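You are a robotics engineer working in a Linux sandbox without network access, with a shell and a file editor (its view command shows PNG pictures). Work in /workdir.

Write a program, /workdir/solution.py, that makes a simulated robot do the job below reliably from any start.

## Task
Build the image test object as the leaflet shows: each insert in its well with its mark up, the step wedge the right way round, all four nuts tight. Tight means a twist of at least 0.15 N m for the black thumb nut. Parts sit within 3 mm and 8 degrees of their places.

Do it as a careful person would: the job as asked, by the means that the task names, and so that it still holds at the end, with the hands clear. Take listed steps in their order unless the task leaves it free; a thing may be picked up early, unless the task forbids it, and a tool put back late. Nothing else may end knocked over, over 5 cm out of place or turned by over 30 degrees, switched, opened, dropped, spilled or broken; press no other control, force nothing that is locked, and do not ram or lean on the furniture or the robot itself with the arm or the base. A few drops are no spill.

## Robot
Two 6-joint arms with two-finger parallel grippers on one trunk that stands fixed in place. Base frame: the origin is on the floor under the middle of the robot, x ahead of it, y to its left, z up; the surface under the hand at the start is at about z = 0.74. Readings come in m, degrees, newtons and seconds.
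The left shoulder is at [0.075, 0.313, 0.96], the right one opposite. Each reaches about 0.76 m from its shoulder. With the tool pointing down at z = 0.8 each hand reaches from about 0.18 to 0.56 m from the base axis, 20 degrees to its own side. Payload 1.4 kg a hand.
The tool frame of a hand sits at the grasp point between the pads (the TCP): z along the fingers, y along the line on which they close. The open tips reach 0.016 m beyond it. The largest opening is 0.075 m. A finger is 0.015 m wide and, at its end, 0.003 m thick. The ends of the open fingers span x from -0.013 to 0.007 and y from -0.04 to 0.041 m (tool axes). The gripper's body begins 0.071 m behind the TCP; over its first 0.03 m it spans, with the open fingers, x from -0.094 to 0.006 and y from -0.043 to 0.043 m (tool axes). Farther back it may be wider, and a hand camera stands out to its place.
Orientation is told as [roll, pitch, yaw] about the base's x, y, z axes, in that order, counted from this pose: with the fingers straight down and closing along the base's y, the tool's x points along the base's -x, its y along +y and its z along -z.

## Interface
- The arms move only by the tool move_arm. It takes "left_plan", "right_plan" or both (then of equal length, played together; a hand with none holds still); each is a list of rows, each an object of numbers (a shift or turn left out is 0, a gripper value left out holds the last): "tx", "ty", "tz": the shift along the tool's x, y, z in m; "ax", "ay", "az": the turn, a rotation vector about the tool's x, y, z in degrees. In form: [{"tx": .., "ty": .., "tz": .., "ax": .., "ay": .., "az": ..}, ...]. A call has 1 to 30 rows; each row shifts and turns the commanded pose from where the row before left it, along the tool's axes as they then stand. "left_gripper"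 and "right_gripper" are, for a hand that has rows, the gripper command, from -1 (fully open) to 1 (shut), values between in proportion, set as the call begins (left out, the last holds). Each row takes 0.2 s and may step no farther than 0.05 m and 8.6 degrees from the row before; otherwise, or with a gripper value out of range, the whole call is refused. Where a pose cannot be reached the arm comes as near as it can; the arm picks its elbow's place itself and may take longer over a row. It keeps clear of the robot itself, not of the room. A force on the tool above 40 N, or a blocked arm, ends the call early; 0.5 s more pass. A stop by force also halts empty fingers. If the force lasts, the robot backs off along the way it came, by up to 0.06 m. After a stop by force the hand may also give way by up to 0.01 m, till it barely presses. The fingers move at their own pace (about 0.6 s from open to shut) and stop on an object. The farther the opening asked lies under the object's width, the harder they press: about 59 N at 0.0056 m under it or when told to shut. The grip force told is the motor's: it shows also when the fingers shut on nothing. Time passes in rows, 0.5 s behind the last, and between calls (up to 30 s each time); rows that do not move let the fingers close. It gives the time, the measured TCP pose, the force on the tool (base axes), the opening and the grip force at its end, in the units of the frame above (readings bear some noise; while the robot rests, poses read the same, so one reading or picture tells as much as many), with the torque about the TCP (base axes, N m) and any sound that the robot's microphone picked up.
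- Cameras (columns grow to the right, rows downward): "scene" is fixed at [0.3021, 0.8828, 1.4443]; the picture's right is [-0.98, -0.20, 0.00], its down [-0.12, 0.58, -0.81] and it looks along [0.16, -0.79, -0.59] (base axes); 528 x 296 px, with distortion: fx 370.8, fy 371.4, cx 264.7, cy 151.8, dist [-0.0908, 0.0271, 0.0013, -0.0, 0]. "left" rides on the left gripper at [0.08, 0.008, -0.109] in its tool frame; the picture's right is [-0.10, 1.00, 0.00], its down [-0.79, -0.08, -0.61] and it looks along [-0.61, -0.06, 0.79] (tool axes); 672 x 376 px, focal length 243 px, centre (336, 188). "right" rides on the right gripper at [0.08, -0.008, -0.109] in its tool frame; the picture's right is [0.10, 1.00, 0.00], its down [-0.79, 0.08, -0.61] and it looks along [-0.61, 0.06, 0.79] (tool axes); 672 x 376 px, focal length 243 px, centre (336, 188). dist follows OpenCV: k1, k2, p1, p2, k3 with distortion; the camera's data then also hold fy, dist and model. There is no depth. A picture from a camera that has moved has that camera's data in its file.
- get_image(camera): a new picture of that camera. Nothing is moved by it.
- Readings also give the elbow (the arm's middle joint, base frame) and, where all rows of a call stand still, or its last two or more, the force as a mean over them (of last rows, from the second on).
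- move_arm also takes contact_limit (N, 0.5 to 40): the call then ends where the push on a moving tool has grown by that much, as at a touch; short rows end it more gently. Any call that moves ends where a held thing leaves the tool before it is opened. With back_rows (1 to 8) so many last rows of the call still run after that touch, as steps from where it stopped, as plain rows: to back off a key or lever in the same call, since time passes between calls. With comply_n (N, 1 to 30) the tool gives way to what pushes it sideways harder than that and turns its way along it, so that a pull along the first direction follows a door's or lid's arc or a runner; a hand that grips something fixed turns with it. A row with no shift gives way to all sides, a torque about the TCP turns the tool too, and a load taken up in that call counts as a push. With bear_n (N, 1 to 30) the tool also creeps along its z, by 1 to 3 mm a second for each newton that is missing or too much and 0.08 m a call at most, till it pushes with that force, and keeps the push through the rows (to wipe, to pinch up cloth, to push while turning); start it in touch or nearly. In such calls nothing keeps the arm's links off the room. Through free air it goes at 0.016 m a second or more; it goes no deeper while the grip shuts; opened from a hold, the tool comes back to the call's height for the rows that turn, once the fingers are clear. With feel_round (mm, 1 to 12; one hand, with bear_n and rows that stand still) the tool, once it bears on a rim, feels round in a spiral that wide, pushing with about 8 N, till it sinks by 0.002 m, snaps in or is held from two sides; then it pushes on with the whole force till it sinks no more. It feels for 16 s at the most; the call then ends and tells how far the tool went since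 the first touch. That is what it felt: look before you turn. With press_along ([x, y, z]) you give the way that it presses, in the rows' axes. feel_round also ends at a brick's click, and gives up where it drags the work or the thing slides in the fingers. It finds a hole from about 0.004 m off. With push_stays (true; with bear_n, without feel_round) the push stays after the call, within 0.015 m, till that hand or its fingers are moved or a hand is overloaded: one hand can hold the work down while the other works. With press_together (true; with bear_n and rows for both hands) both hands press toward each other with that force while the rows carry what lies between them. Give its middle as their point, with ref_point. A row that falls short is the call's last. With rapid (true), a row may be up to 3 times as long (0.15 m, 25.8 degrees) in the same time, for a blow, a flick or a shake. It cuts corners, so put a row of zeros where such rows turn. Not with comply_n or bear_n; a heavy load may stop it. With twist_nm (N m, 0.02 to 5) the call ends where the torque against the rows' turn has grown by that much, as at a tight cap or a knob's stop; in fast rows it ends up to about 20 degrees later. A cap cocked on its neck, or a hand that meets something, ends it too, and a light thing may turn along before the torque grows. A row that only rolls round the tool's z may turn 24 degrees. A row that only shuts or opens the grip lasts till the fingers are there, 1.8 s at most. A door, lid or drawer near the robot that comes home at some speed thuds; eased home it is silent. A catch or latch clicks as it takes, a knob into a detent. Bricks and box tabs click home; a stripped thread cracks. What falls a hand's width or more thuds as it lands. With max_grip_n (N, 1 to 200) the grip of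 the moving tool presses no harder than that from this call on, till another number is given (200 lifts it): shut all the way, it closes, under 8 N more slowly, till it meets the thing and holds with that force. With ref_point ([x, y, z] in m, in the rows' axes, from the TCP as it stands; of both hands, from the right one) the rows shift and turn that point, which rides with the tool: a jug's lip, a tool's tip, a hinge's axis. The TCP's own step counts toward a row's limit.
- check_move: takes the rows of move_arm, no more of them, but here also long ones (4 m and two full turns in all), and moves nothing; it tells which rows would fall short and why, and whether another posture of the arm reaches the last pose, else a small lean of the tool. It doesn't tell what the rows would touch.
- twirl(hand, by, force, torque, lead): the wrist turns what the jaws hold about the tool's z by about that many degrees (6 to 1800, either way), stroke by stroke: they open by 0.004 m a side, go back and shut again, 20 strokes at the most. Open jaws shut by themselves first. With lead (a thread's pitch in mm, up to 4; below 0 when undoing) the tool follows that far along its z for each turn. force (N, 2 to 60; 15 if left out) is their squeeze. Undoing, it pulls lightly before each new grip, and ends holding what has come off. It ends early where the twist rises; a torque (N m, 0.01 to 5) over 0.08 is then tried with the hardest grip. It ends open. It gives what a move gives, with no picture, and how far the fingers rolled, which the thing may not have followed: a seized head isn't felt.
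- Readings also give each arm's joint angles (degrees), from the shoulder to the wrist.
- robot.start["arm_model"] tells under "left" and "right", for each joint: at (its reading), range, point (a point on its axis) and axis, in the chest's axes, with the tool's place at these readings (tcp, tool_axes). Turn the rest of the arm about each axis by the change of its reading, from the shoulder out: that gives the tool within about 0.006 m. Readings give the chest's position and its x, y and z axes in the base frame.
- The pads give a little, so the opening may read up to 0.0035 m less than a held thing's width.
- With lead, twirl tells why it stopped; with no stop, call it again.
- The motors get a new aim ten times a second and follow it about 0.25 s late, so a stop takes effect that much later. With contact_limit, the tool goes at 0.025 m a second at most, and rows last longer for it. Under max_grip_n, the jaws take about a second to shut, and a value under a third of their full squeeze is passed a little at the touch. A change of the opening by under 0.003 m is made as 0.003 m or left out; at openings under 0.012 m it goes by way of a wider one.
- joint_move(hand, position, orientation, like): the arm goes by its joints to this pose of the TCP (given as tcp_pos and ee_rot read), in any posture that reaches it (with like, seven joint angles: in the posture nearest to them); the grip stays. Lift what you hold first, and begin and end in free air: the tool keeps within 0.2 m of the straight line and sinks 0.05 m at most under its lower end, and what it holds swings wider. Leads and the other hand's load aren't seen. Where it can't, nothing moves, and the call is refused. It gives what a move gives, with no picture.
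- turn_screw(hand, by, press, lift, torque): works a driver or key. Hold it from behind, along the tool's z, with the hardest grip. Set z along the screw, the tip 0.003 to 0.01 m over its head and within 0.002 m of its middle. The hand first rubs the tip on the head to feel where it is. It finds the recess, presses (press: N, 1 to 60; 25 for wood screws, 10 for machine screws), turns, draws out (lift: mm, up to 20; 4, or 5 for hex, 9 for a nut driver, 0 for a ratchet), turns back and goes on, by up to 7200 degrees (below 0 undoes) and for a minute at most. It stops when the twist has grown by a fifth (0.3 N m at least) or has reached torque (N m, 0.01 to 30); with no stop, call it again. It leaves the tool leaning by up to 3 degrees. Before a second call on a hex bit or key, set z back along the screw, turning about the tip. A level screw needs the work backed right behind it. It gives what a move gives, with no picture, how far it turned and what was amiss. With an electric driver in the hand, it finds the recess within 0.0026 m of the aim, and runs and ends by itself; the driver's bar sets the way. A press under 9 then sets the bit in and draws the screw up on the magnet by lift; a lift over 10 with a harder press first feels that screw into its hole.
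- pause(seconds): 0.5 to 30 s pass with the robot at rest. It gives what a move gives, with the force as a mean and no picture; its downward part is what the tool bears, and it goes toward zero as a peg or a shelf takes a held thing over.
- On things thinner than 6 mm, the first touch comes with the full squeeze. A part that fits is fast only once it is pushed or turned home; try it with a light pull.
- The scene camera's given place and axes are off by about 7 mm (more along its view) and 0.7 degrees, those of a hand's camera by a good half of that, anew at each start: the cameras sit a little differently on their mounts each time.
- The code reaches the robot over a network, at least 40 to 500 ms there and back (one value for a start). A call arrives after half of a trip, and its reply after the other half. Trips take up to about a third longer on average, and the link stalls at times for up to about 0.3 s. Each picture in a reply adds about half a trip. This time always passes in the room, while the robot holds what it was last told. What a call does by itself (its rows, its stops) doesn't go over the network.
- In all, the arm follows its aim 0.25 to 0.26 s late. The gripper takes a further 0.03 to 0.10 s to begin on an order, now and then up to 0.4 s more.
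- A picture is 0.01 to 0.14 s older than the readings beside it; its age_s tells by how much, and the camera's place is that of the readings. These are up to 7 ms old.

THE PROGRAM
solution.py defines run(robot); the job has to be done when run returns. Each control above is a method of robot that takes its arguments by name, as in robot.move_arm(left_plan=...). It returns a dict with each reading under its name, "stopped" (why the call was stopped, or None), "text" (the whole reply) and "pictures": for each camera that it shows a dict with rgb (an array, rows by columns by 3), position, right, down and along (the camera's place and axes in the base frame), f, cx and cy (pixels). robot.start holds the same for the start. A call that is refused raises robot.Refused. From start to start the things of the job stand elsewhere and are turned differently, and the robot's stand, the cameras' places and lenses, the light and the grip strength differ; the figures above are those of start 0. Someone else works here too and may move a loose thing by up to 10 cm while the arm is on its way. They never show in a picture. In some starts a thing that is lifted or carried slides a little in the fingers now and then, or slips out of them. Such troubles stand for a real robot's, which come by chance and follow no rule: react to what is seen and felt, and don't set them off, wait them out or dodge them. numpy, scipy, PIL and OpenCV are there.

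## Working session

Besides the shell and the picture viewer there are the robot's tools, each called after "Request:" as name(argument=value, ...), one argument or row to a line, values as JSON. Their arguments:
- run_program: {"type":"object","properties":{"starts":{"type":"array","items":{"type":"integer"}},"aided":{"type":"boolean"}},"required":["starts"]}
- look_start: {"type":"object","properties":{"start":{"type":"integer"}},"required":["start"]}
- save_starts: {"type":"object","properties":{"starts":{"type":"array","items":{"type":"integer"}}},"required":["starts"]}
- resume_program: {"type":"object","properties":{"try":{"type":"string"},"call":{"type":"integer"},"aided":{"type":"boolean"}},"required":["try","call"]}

Start 0 reads:
clock: 0.0
left_tcp_pos: [0.2338, 0.4946, 0.9633]
left_ee_rot: [0.5, 0.4, 0.1]
left_contact_force: [-0.4, 0.3, 0.4]
left_wrist_torque: [0.0, 0.0, 0.0]
left_grip_width: 0.0749
left_gripper_force: 0.2
left_joint angles: [-41.4, 4.5, 0.0, 103.8, 71.7, 90.6, -41.3]
left_elbow: [0.0909, 0.3271, 1.2229]
right_tcp_pos: [0.3179, -0.1011, 0.9638]
right_ee_rot: [0.7, -0.2, 0.0]
right_contact_force: [0.0, 0.3, -0.2]
right_wrist_torque: [0.03, 0.01, -0.01]
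right_grip_width: 0.0749
right_gripper_force: 0.1
right_joint angles: [33.2, 19.2, 0.0, 85.7, 74.5, 89.5, 33.2]
right_elbow: [0.1491, -0.2421, 1.209]
chest position: [-0.0, 0.0003, 0.9599]
chest axes: [[1.0, 0.0, 0.0], [0.0, 1.0, 0.0], [0.0, 0.0, 1.0]]
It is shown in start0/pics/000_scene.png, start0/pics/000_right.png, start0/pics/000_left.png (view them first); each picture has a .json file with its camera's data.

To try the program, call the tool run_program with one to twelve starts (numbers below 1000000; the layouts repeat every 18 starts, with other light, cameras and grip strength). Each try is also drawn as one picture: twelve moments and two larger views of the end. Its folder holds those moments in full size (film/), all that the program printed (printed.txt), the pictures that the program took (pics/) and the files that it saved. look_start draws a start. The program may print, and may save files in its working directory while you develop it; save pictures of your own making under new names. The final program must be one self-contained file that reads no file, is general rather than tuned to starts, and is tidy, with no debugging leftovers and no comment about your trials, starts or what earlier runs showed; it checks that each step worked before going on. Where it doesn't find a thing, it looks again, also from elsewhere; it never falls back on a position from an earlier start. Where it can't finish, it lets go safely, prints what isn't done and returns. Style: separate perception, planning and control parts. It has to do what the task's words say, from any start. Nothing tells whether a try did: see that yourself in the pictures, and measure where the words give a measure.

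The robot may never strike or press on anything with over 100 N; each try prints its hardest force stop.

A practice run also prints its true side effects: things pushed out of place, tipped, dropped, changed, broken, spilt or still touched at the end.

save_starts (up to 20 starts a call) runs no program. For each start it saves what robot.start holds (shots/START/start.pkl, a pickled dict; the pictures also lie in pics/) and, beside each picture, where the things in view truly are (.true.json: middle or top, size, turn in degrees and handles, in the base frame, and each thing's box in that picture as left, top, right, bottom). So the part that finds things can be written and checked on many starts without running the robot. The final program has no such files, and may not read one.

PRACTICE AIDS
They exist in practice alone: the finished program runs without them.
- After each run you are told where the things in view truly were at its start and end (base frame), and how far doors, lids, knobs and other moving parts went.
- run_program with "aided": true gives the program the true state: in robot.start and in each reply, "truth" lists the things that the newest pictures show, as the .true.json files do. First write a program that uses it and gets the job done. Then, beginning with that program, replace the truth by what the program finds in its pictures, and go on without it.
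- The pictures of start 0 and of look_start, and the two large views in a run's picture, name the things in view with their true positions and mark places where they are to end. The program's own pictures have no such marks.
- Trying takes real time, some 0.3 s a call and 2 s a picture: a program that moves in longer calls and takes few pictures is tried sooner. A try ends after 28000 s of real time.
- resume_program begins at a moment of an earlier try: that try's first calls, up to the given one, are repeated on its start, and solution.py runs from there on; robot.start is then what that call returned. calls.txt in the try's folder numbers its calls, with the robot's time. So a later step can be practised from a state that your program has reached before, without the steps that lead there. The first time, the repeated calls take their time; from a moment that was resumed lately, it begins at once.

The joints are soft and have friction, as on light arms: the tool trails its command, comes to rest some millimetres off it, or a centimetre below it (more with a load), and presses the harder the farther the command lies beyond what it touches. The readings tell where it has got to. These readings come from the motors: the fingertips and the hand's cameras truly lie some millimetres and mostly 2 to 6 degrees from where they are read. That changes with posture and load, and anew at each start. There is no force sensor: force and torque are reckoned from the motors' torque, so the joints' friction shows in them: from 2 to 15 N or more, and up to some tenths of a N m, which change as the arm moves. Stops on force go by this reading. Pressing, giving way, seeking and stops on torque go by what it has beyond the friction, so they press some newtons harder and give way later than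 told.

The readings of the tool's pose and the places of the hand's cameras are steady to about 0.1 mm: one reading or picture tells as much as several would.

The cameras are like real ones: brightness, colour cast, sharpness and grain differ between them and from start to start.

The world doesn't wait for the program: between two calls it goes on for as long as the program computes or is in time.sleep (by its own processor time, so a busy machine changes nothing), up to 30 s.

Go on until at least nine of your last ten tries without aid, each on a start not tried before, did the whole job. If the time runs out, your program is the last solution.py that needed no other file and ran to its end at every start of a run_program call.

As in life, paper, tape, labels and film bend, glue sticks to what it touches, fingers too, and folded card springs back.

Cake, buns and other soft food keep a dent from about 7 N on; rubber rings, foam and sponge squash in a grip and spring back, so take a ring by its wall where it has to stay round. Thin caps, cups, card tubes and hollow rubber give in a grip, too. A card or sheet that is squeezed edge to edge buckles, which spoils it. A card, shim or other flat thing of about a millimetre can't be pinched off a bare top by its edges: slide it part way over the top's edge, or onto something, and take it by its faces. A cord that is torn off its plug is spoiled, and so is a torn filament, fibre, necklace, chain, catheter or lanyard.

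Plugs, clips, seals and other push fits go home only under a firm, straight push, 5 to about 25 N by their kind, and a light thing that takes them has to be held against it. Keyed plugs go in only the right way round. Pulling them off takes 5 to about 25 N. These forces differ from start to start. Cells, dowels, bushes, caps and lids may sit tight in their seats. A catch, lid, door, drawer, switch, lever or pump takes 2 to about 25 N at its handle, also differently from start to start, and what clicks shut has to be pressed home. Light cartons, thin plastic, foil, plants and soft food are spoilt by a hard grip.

```bash
cd /workdir; ls -laR . | head -50; cat start0/pics/*.json; nproc; free -g; python3 -c "import cv2, numpy, scipy, sys; print(cv2.__version__, numpy.__version__, scipy.__version__, sys.version)"
```

```text
.:
total 16
drwxr-xr-x  4 agent agent 4096 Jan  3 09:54 .
drwxr-xr-x 22 root  root  4096 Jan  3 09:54 ..
drwxr-xr-x  2 agent agent 4096 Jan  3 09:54 pics
drwxr-xr-x  3 agent agent 4096 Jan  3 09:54 start0

./pics:
total 8
drwxr-xr-x 2 agent agent 4096 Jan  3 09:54 .
drwxr-xr-x 4 agent agent 4096 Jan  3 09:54 ..

./start0:
total 12
drwxr-xr-x 3 agent agent 4096 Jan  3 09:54 .
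drwxr-xr-x 4 agent agent 4096 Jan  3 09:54 ..
drwxr-xr-x 2 agent agent 4096 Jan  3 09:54 pics

./start0/pics:
total 900
drwxr-xr-x 2 agent agent   4096 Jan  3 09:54 .
drwxr-xr-x 3 agent agent   4096 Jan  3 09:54 ..
-rw-r--r-- 1 agent agent    198 Jan  1  1970 000_left.json
-rw-r--r-- 1 agent agent 288835 Jan  1  1970 000_left.png
-rw-r--r-- 1 agent agent    199 Jan  1  1970 000_right.json
-rw-r--r-- 1 agent agent 354226 Jan  1  1970 000_right.png
-rw-r--r-- 1 agent agent    272 Jan  1  1970 000_scene.json
-rw-r--r-- 1 agent agent 251105 Jan  1  1970 000_scene.png
{"position": [0.1535, 0.5011, 1.0728], "right": [0.0942, 0.9955, 0.008], "down": [0.7913, -0.0797, 0.6063], "along": [0.6042, -0.0507, -0.7952], "f": 243.3, "cx": 336.0, "cy": 188.0, "age_s": 0.096}{"position": [0.2379, -0.1124, 1.0736], "right": [-0.0982, 0.9951, 0.0125], "down": [0.7844, 0.0697, 0.6164], "along": [0.6125, 0.0704, -0.7873], "f": 243.3, "cx": 336.0, "cy": 188.0, "age_s": 0.091}{"position": [0.3021, 0.8828, 1.4443], "right": [-0.9803, -0.1975, 0.0], "down": [-0.1166, 0.5784, -0.8074], "along": [0.1595, -0.7915, -0.59], "f": 370.8, "cx": 264.7, "cy": 151.8, "fy": 371.4, "dist": [-0.0908, 0.0271, 0.0013, -0.0, 0], "model": "radial", "age_s": 0.08}2
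               total        used        free      shared  buff/cache   available
Mem:               3           0           3           0           0           3
Swap:              0           0           0
4.12.0 2.3.5 1.16.1 3.13.15 (main, Aug  5 2026, 12:25:43) [GCC 15.3.0]
```

View /workdir/start0/pics/000_scene.png

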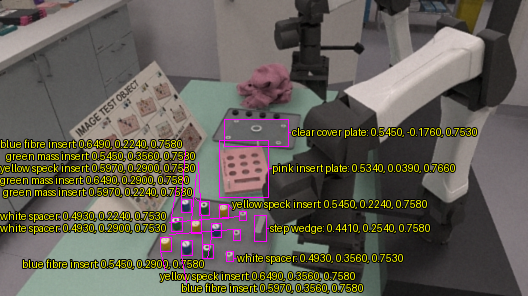

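View /workdir/start0/pics/000_right.png

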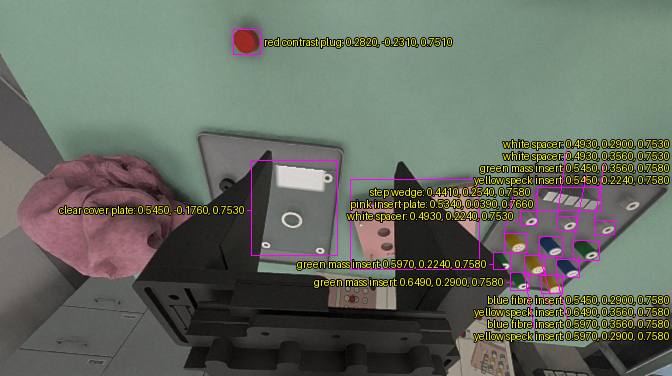

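View /workdir/start0/pics/000_left.png

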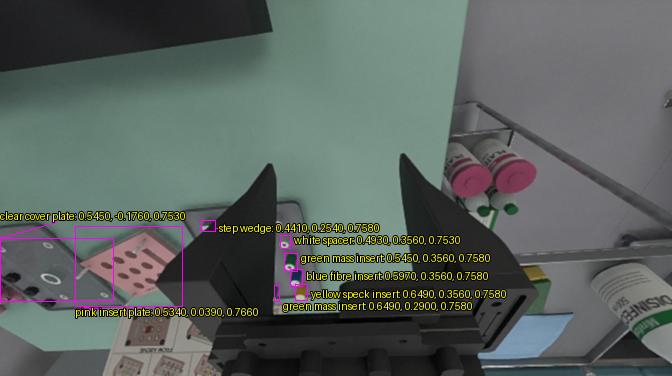

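Request:
save_starts(
  starts=[0,1,2,3,4,5,6,7,8,9,10,11,12,13,14,15,16,17],
)

```text
shots/0: start.pkl, pics/000_scene.true.json, pics/000_right.true.json, pics/000_left.true.json
shots/1: start.pkl, pics/000_scene.true.json, pics/000_right.true.json, pics/000_left.true.json
shots/2: start.pkl, pics/000_scene.true.json, pics/000_right.true.json, pics/000_left.true.json
shots/3: start.pkl, pics/000_scene.true.json, pics/000_right.true.json, pics/000_left.true.json
shots/4: start.pkl, pics/000_scene.true.json, pics/000_right.true.json, pics/000_left.true.json
shots/5: start.pkl, pics/000_scene.true.json, pics/000_right.true.json, pics/000_left.true.json
shots/6: start.pkl, pics/000_scene.true.json, pics/000_right.true.json, pics/000_left.true.json
shots/7: start.pkl, pics/000_scene.true.json, pics/000_right.true.json, pics/000_left.true.json
shots/8: start.pkl, pics/000_scene.true.json, pics/000_right.true.json, pics/000_left.true.json
shots/9: start.pkl, pics/000_scene.true.json, pics/000_right.true.json, pics/000_left.true.json
shots/10: start.pkl, pics/000_scene.true.json, pics/000_right.true.json, pics/000_left.true.json
shots/11: start.pkl, pics/000_scene.true.json, pics/000_right.true.json, pics/000_left.true.json
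shots/12: start.pkl, pics/000_scene.true.json, pics/000_right.true.json, pics/000_left.true.json
shots/13: start.pkl, pics/000_scene.true.json, pics/000_right.true.json, pics/000_left.true.json
shots/14: start.pkl, pics/000_scene.true.json, pics/000_right.true.json, pics/000_left.true.json
shots/15: start.pkl, pics/000_scene.true.json, pics/000_right.true.json, pics/000_left.true.json
shots/16: start.pkl, pics/000_scene.true.json, pics/000_right.true.json, pics/000_left.true.json
shots/17: start.pkl, pics/000_scene.true.json, pics/000_right.true.json, pics/000_left.true.json
```

Request:
look_start(
  start=1,
)

```text
clock: 0.0
left_tcp_pos: [0.2148, 0.5151, 0.9855]
left_ee_rot: [0.8, 0.2, -0.1]
left_contact_force: [0.7, -0.2, 0.7]
left_wrist_torque: [0.0, -0.01, 0.01]
left_grip_width: 0.0751
left_gripper_force: 0.1
left_joint angles: [-46.8, 4.1, 0.0, 99.1, 76.4, 90.7, -46.9]
left_elbow: [0.087, 0.3281, 1.223]
right_tcp_pos: [0.2715, -0.015, 0.9638]
right_ee_rot: [0.3, 0.1, 0.2]
right_contact_force: [-1.0, 0.3, 0.2]
right_wrist_torque: [0.0, -0.02, 0.0]
right_grip_width: 0.0751
right_gripper_force: 0.1
right_joint angles: [48.0, 24.6, 0.0, 78.3, 77.0, 89.7, 47.9]
right_elbow: [0.147, -0.203, 1.2]
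chest position: [0.0001, 0.0002, 0.96]
chest axes: [[1.0, 0.0, 0.0], [0.0, 1.0, 0.0], [0.0, 0.0, 1.0]]
pictures: runs/002_start1/pics/000_scene.png, runs/002_start1/pics/000_right.png, runs/002_start1/pics/000_left.png
```

```bash
cd /workdir; ls -R shots/0 runs; cat shots/0/pics/*.true.json; python3 -c "
import pickle
d=pickle.load(open('shots/0/start.pkl','rb'))
for k,v in d.items():
    if k!='pictures': print(k, ':', v)
for k,v in d['pictures'].items():
    print(k, {a:(b.shape if a=='rgb' else b) for a,b in v.items()})
"
```

```text
runs:
002_start1

runs/002_start1:
pics

runs/002_start1/pics:
000_left.json
000_left.png
000_right.json
000_right.png
000_scene.json
000_scene.png

shots/0:
pics
start.pkl

shots/0/pics:
000_left.json
000_left.png
000_left.true.json
000_right.json
000_right.png
000_right.true.json
000_scene.json
000_scene.png
000_scene.true.json
{"time_s": 0.0, "things": [{"name": "pink insert plate", "centre": [0.534, 0.039, 0.766], "size": [0.2, 0.135, 0.051], "yaw": 111.0, "tilt": 0, "foot_top_z": [0.74, 0.791], "box": [75, 226, 182, 306]}, {"name": "blue fibre insert", "centre": [0.545, 0.29, 0.758], "size": [0.022, 0.022, 0.028], "yaw": -90.0, "tilt": 0, "foot_top_z": [0.744, 0.772]}, {"name": "yellow speck insert", "centre": [0.649, 0.356, 0.758], "size": [0.022, 0.022, 0.028], "yaw": -90.0, "tilt": 0, "foot_top_z": [0.744, 0.772], "box": [295, 284, 307, 300]}, {"name": "green mass insert", "centre": [0.597, 0.224, 0.758], "size": [0.022, 0.022, 0.028], "yaw": -90.0, "tilt": 0, "foot_top_z": [0.744, 0.772]}, {"name": "green mass insert", "centre": [0.649, 0.29, 0.758], "size": [0.022, 0.022, 0.028], "yaw": -90.0, "tilt": 0, "foot_top_z": [0.744, 0.772], "box": [274, 285, 279, 301]}, {"name": "blue fibre insert", "centre": [0.597, 0.356, 0.758],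 "size": [0.022, 0.022, 0.028], "yaw": -90.0, "tilt": 0, "foot_top_z": [0.744, 0.772], "box": [290, 269, 302, 286]}, {"name": "yellow speck insert", "centre": [0.545, 0.224, 0.758], "size": [0.022, 0.022, 0.028], "yaw": -90.0, "tilt": 0, "foot_top_z": [0.744, 0.772]}, {"name": "yellow speck insert", "centre": [0.597, 0.29, 0.758], "size": [0.022, 0.022, 0.028], "yaw": -90.0, "tilt": 0, "foot_top_z": [0.744, 0.772]}, {"name": "green mass insert", "centre": [0.545, 0.356, 0.758], "size": [0.022, 0.022, 0.028], "yaw": -90.0, "tilt": 0, "foot_top_z": [0.744, 0.772], "box": [284, 253, 297, 271]}, {"name": "blue fibre insert", "centre": [0.649, 0.224, 0.758], "size": [0.022, 0.022, 0.028], "yaw": -90.0, "tilt": 0, "foot_top_z": [0.744, 0.772]}, {"name": "step wedge", "centre": [0.441, 0.254, 0.758], "size": [0.016, 0.072, 0.028], "yaw": 0.0, "tilt": 0, "foot_top_z": [0.744, 0.772], "box": [201, 220, 215, 231]}, {"name": "clear cover plate", "centre": [0.545, -0.176, 0.753], "size": [0.2, 0.135, 0.019], "yaw": 0.0, "tilt": 0, "foot_top_z": [0.744, 0.763], "box": [0, 238, 113, 301]}, {"name": "red contrast plug", "centre": [0.282, -0.231, 0.751], "size": [0.024, 0.024, 0.022], "yaw": 0.0, "tilt": 0, "foot_top_z": [0.74, 0.762]}, {"name": "white spacer", "centre": [0.493, 0.356, 0.753], "size": [0.016, 0.016, 0.018], "yaw": -90.0, "tilt": 0, "foot_top_z": [0.744, 0.762], "box": [280, 235, 290, 248]}, {"name": "white spacer", "centre": [0.493, 0.29, 0.753], "size": [0.016, 0.016, 0.018], "yaw": -90.0, "tilt": 0, "foot_top_z": [0.744, 0.762]}, {"name": "white spacer", "centre": [0.493, 0.224, 0.753], "size": [0.016, 0.016, 0.018], "yaw": -90.0, "tilt": 0, "foot_top_z": [0.744, 0.762]}]}{"time_s": 0.0, "things": [{"name": "pink insert plate", "centre": [0.534, 0.039, 0.766], "size":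 [0.2, 0.135, 0.051], "yaw": 111.0, "tilt": 0, "foot_top_z": [0.74, 0.791], "box": [350, 179, 479, 269]}, {"name": "blue fibre insert", "centre": [0.545, 0.29, 0.758], "size": [0.022, 0.022, 0.028], "yaw": -90.0, "tilt": 0, "foot_top_z": [0.744, 0.772], "box": [539, 236, 562, 256]}, {"name": "yellow speck insert", "centre": [0.649, 0.356, 0.758], "size": [0.022, 0.022, 0.028], "yaw": -90.0, "tilt": 0, "foot_top_z": [0.744, 0.772], "box": [541, 275, 562, 293]}, {"name": "green mass insert", "centre": [0.597, 0.224, 0.758], "size": [0.022, 0.022, 0.028], "yaw": -90.0, "tilt": 0, "foot_top_z": [0.744, 0.772], "box": [493, 252, 510, 269]}, {"name": "green mass insert", "centre": [0.649, 0.29, 0.758], "size": [0.022, 0.022, 0.028], "yaw": -90.0, "tilt": 0, "foot_top_z": [0.744, 0.772], "box": [510, 272, 529, 290]}, {"name": "blue fibre insert", "centre": [0.597, 0.356, 0.758], "size": [0.022, 0.022, 0.028], "yaw": -90.0, "tilt": 0, "foot_top_z": [0.744, 0.772], "box": [556, 259, 579, 277]}, {"name": "yellow speck insert", "centre": [0.545, 0.224, 0.758], "size": [0.022, 0.022, 0.028], "yaw": -90.0, "tilt": 0, "foot_top_z": [0.744, 0.772], "box": [504, 233, 526, 252]}, {"name": "yellow speck insert", "centre": [0.597, 0.29, 0.758], "size": [0.022, 0.022, 0.028], "yaw": -90.0, "tilt": 0, "foot_top_z": [0.744, 0.772], "box": [524, 255, 545, 274]}, {"name": "green mass insert", "centre": [0.545, 0.356, 0.758], "size": [0.022, 0.022, 0.028], "yaw": -90.0, "tilt": 0, "foot_top_z": [0.744, 0.772], "box": [573, 240, 599, 260]}, {"name": "blue fibre insert", "centre": [0.649, 0.224, 0.758], "size": [0.022, 0.022, 0.028], "yaw": -90.0, "tilt": 0, "foot_top_z": [0.744, 0.772]}, {"name": "step wedge", "centre": [0.441, 0.254, 0.758], "size": [0.016, 0.072, 0.028], "yaw": 0.0, "tilt": 0,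 "foot_top_z": [0.744, 0.772], "box": [537, 187, 601, 210]}, {"name": "clear cover plate", "centre": [0.545, -0.176, 0.753], "size": [0.2, 0.135, 0.019], "yaw": 0.0, "tilt": 0, "foot_top_z": [0.744, 0.763], "box": [251, 160, 337, 255]}, {"name": "red contrast plug", "centre": [0.282, -0.231, 0.751], "size": [0.024, 0.024, 0.022], "yaw": 0.0, "tilt": 0, "foot_top_z": [0.74, 0.762], "box": [233, 29, 260, 54]}, {"name": "white spacer", "centre": [0.493, 0.356, 0.753], "size": [0.016, 0.016, 0.018], "yaw": -90.0, "tilt": 0, "foot_top_z": [0.744, 0.762], "box": [594, 220, 614, 234]}, {"name": "white spacer", "centre": [0.493, 0.29, 0.753], "size": [0.016, 0.016, 0.018], "yaw": -90.0, "tilt": 0, "foot_top_z": [0.744, 0.762], "box": [557, 216, 576, 230]}, {"name": "white spacer", "centre": [0.493, 0.224, 0.753], "size": [0.016, 0.016, 0.018], "yaw": -90.0, "tilt": 0, "foot_top_z": [0.744, 0.762], "box": [520, 211, 537, 225]}]}{"time_s": 0.0, "things": [{"name": "pink insert plate", "centre": [0.534, 0.039, 0.766], "size": [0.2, 0.135, 0.051], "yaw": 111.0, "tilt": 0, "foot_top_z": [0.74, 0.791], "box": [219, 140, 268, 197]}, {"name": "blue fibre insert", "centre": [0.545, 0.29, 0.758], "size": [0.022, 0.022, 0.028], "yaw": -90.0, "tilt": 0, "foot_top_z": [0.744, 0.772], "box": [211, 223, 221, 237]}, {"name": "yellow speck insert", "centre": [0.649, 0.356, 0.758], "size": [0.022, 0.022, 0.028], "yaw": -90.0, "tilt": 0, "foot_top_z": [0.744, 0.772], "box": [160, 237, 171, 251]}, {"name": "green mass insert", "centre": [0.597, 0.224, 0.758], "size": [0.022, 0.022, 0.028], "yaw": -90.0, "tilt": 0, "foot_top_z": [0.744, 0.772], "box": [199, 201, 209, 215]}, {"name": "green mass insert", "centre": [0.649, 0.29, 0.758], "size": [0.022, 0.022, 0.028], "yaw": -90.0, "tilt": 0, "foot_top_z":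 [0.744, 0.772], "box": [171, 217, 182, 231]}, {"name": "blue fibre insert", "centre": [0.597, 0.356, 0.758], "size": [0.022, 0.022, 0.028], "yaw": -90.0, "tilt": 0, "foot_top_z": [0.744, 0.772], "box": [181, 240, 192, 255]}, {"name": "yellow speck insert", "centre": [0.545, 0.224, 0.758], "size": [0.022, 0.022, 0.028], "yaw": -90.0, "tilt": 0, "foot_top_z": [0.744, 0.772], "box": [219, 204, 228, 218]}, {"name": "yellow speck insert", "centre": [0.597, 0.29, 0.758], "size": [0.022, 0.022, 0.028], "yaw": -90.0, "tilt": 0, "foot_top_z": [0.744, 0.772], "box": [191, 220, 201, 233]}, {"name": "green mass insert", "centre": [0.545, 0.356, 0.758], "size": [0.022, 0.022, 0.028], "yaw": -90.0, "tilt": 0, "foot_top_z": [0.744, 0.772], "box": [202, 244, 213, 258]}, {"name": "blue fibre insert", "centre": [0.649, 0.224, 0.758], "size": [0.022, 0.022, 0.028], "yaw": -90.0, "tilt": 0, "foot_top_z": [0.744, 0.772], "box": [181, 199, 191, 212]}, {"name": "step wedge", "centre": [0.441, 0.254, 0.758], "size": [0.016, 0.072, 0.028], "yaw": 0.0, "tilt": 0, "foot_top_z": [0.744, 0.772], "box": [254, 215, 266, 241]}, {"name": "clear cover plate", "centre": [0.545, -0.176, 0.753], "size": [0.2, 0.135, 0.019], "yaw": 0.0, "tilt": 0, "foot_top_z": [0.744, 0.763], "box": [224, 119, 288, 146]}, {"name": "red contrast plug", "centre": [0.282, -0.231, 0.751], "size": [0.024, 0.024, 0.022], "yaw": 0.0, "tilt": 0, "foot_top_z": [0.74, 0.762]}, {"name": "white spacer", "centre": [0.493, 0.356, 0.753], "size": [0.016, 0.016, 0.018], "yaw": -90.0, "tilt": 0, "foot_top_z": [0.744, 0.762], "box": [226, 251, 233, 261]}, {"name": "white spacer", "centre": [0.493, 0.29, 0.753], "size": [0.016, 0.016, 0.018], "yaw": -90.0, "tilt": 0, "foot_top_z": [0.744, 0.762], "box": [233, 229, 240, 240]}, {"name": "white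 spacer", "centre": [0.493, 0.224, 0.753], "size": [0.016, 0.016, 0.018], "yaw": -90.0, "tilt": 0, "foot_top_z": [0.744, 0.762], "box": [239, 211, 246, 220]}]}stopped : None
text : clock: 0.0
left_tcp_pos: [0.2338, 0.4946, 0.9633]
left_ee_rot: [0.5, 0.4, 0.1]
left_contact_force: [-0.4, 0.3, 0.4]
left_wrist_torque: [0.0, 0.0, 0.0]
left_grip_width: 0.0749
left_gripper_force: 0.2
left_joint angles: [-41.4, 4.5, 0.0, 103.8, 71.7, 90.6, -41.3]
left_elbow: [0.0909, 0.3271, 1.2229]
right_tcp_pos: [0.3179, -0.1011, 0.9638]
right_ee_rot: [0.7, -0.2, 0.0]
right_contact_force: [0.0, 0.3, -0.2]
right_wrist_torque: [0.03, 0.01, -0.01]
right_grip_width: 0.0749
right_gripper_force: 0.1
right_joint angles: [33.2, 19.2, 0.0, 85.7, 74.5, 89.5, 33.2]
right_elbow: [0.1491, -0.2421, 1.209]
chest position: [-0.0, 0.0003, 0.9599]
chest axes: [[1.0, 0.0, 0.0], [0.0, 1.0, 0.0], [0.0, 0.0, 1.0]]
clock : 0.0
left_tcp_pos : [0.2338, 0.4946, 0.9633]
left_ee_rot : [0.5, 0.4, 0.1]
left_contact_force : [-0.4, 0.3, 0.4]
left_wrist_torque : [0.0, 0.0, 0.0]
left_grip_width : 0.0749
left_gripper_force : 0.2
left_joint angles : [-41.4, 4.5, 0.0, 103.8, 71.7, 90.6, -41.3]
left_elbow : [0.0909, 0.3271, 1.2229]
right_tcp_pos : [0.3179, -0.1011, 0.9638]
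right_ee_rot : [0.7, -0.2, 0.0]
right_contact_force : [0.0, 0.3, -0.2]
right_wrist_torque : [0.03, 0.01, -0.01]
right_grip_width : 0.0749
right_gripper_force : 0.1
right_joint angles : [33.2, 19.2, 0.0, 85.7, 74.5, 89.5, 33.2]
right_elbow : [0.1491, -0.2421, 1.209]
chest position : [-0.0, 0.0003, 0.9599]
chest axes : [[1.0, 0.0, 0.0], [0.0, 1.0, 0.0], [0.0, 0.0, 1.0]]
arm_model : {'left': {'at': [-41.45, 4.5, 0.0, 103.78, 71.72, 90.63, -41.32], 'range': [[-148.0, 173.0], [-88.0, 118.0], [0.0, 0.0], [2.0, 175.0], [-88.0, 88.0], [2.0, 178.0], [-118.0, 118.0]], 'point': [[0.06, 0.3, -0.0409], [0.075, 0.3132, 0.0], [0.075, 0.3132, 0.0], [0.0905, 0.3269, 0.2632], [0.279, 0.4934, 0.2433], [0.3086, 0.5195, 0.1693], [0.2787, 0.4937, 0.134]], 'axis': [[0.0, 0.0, -1.0], [-0.6619, 0.7496, 0.0], [0.0, 0.0, 0.0], [-0.6619, 0.7496, 0.0], [-0.6619, 0.7496, 0.0], [0.7496, 0.6619, 0.0], [0.0072, -0.0082, 0.9999]], 'slides': [False, False, False, False, False, False, False], 'tcp': [0.2338, 0.4947, 0.0033], 'tool_axes': [[-1.0, -0.0023, 0.0072], [-0.0022, 1.0, 0.0082], [-0.0072, 0.0082, -0.9999]]}, 'right': {'at': [33.15, 19.22, 0.0, 85.69, 74.52, 89.52, 33.17], 'range': [[-148.0, 173.0], [-88.0, 118.0], [0.0, 0.0], [2.0, 175.0], [-88.0, 88.0], [2.0, 178.0], [-118.0, 118.0]], 'point': [[0.06, -0.3, -0.0409], [0.0767, -0.289, 0.0], [0.0767, -0.289, 0.0], [0.1495, -0.2415, 0.2493], [0.3606, -0.1036, 0.2442], [0.3943, -0.0816, 0.1706], [0.3614, -0.1028, 0.1349]], 'axis': [[0.0, 0.0, 1.0], [-0.5469, 0.8372, 0.0], [0.0, 0.0, 0.0], [-0.5469, 0.8372, 0.0], [-0.5469, 0.8372, 0.0], [-0.8372, -0.5469, -0.01], [0.0038, 0.0124, -0.9999]], 'slides': [False, False, False, False, False, False, False], 'tcp': [0.3179, -0.1011, 0.0038], 'tool_axes': [[-1.0, 0.0002, -0.0038], [0.0002, 0.9999, 0.0124], [0.0038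, 0.0124, -0.9999]]}}
scene {'position': array([0.3021, 0.8828, 1.4443]), 'right': array([-0.9803, -0.1975,  0.    ]), 'down': array([-0.1166,  0.5784, -0.8074]), 'along': array([ 0.1595, -0.7915, -0.59  ]), 'f': 370.8, 'cx': 264.7, 'cy': 151.8, 'fy': 371.4, 'dist': array([-0.0908,  0.0271,  0.0013, -0.    ,  0.    ]), 'model': 'radial', 'age_s': 0.08, 'rgb': (296, 528, 3)}
right {'position': array([ 0.2379, -0.1124,  1.0736]), 'right': array([-0.0982,  0.9951,  0.0125]), 'down': array([0.7844, 0.0697, 0.6164]), 'along': array([ 0.6125,  0.0704, -0.7873]), 'f': 243.3, 'cx': 336.0, 'cy': 188.0, 'age_s': 0.091, 'rgb': (376, 672, 3)}
left {'position': array([0.1535, 0.5011, 1.0728]), 'right': array([0.0942, 0.9955, 0.008 ]), 'down': array([ 0.7913, -0.0797,  0.6063]), 'along': array([ 0.6042, -0.0507, -0.7952]), 'f': 243.3, 'cx': 336.0, 'cy': 188.0, 'age_s': 0.096, 'rgb': (376, 672, 3)}
```

```bash
cd /workdir; mkdir -p tmp; python3 -c "
import cv2
for c in ['scene','right','left']:
    im=cv2.imread(f'shots/0/pics/000_{c}.png')
    cv2.imwrite(f'tmp/s0_{c}.png', cv2.resize(im,None,fx=3 if c=='scene' else 2.4,fy=3 if c=='scene' else 2.4,interpolation=cv2.INTER_CUBIC))
import numpy as np
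ims=[cv2.imread(f'shots/{i}/pics/000_scene.png') for i in range(18)]
cv2.imwrite('tmp/scenes_a.png', np.vstack([np.hstack(ims[i*3:i*3+3]) for i in range(3)]))
cv2.imwrite('tmp/scenes_b.png', np.vstack([np.hstack(ims[i*3:i*3+3]) for i in range(3,6)]))
"
```

```text
(no output)
```

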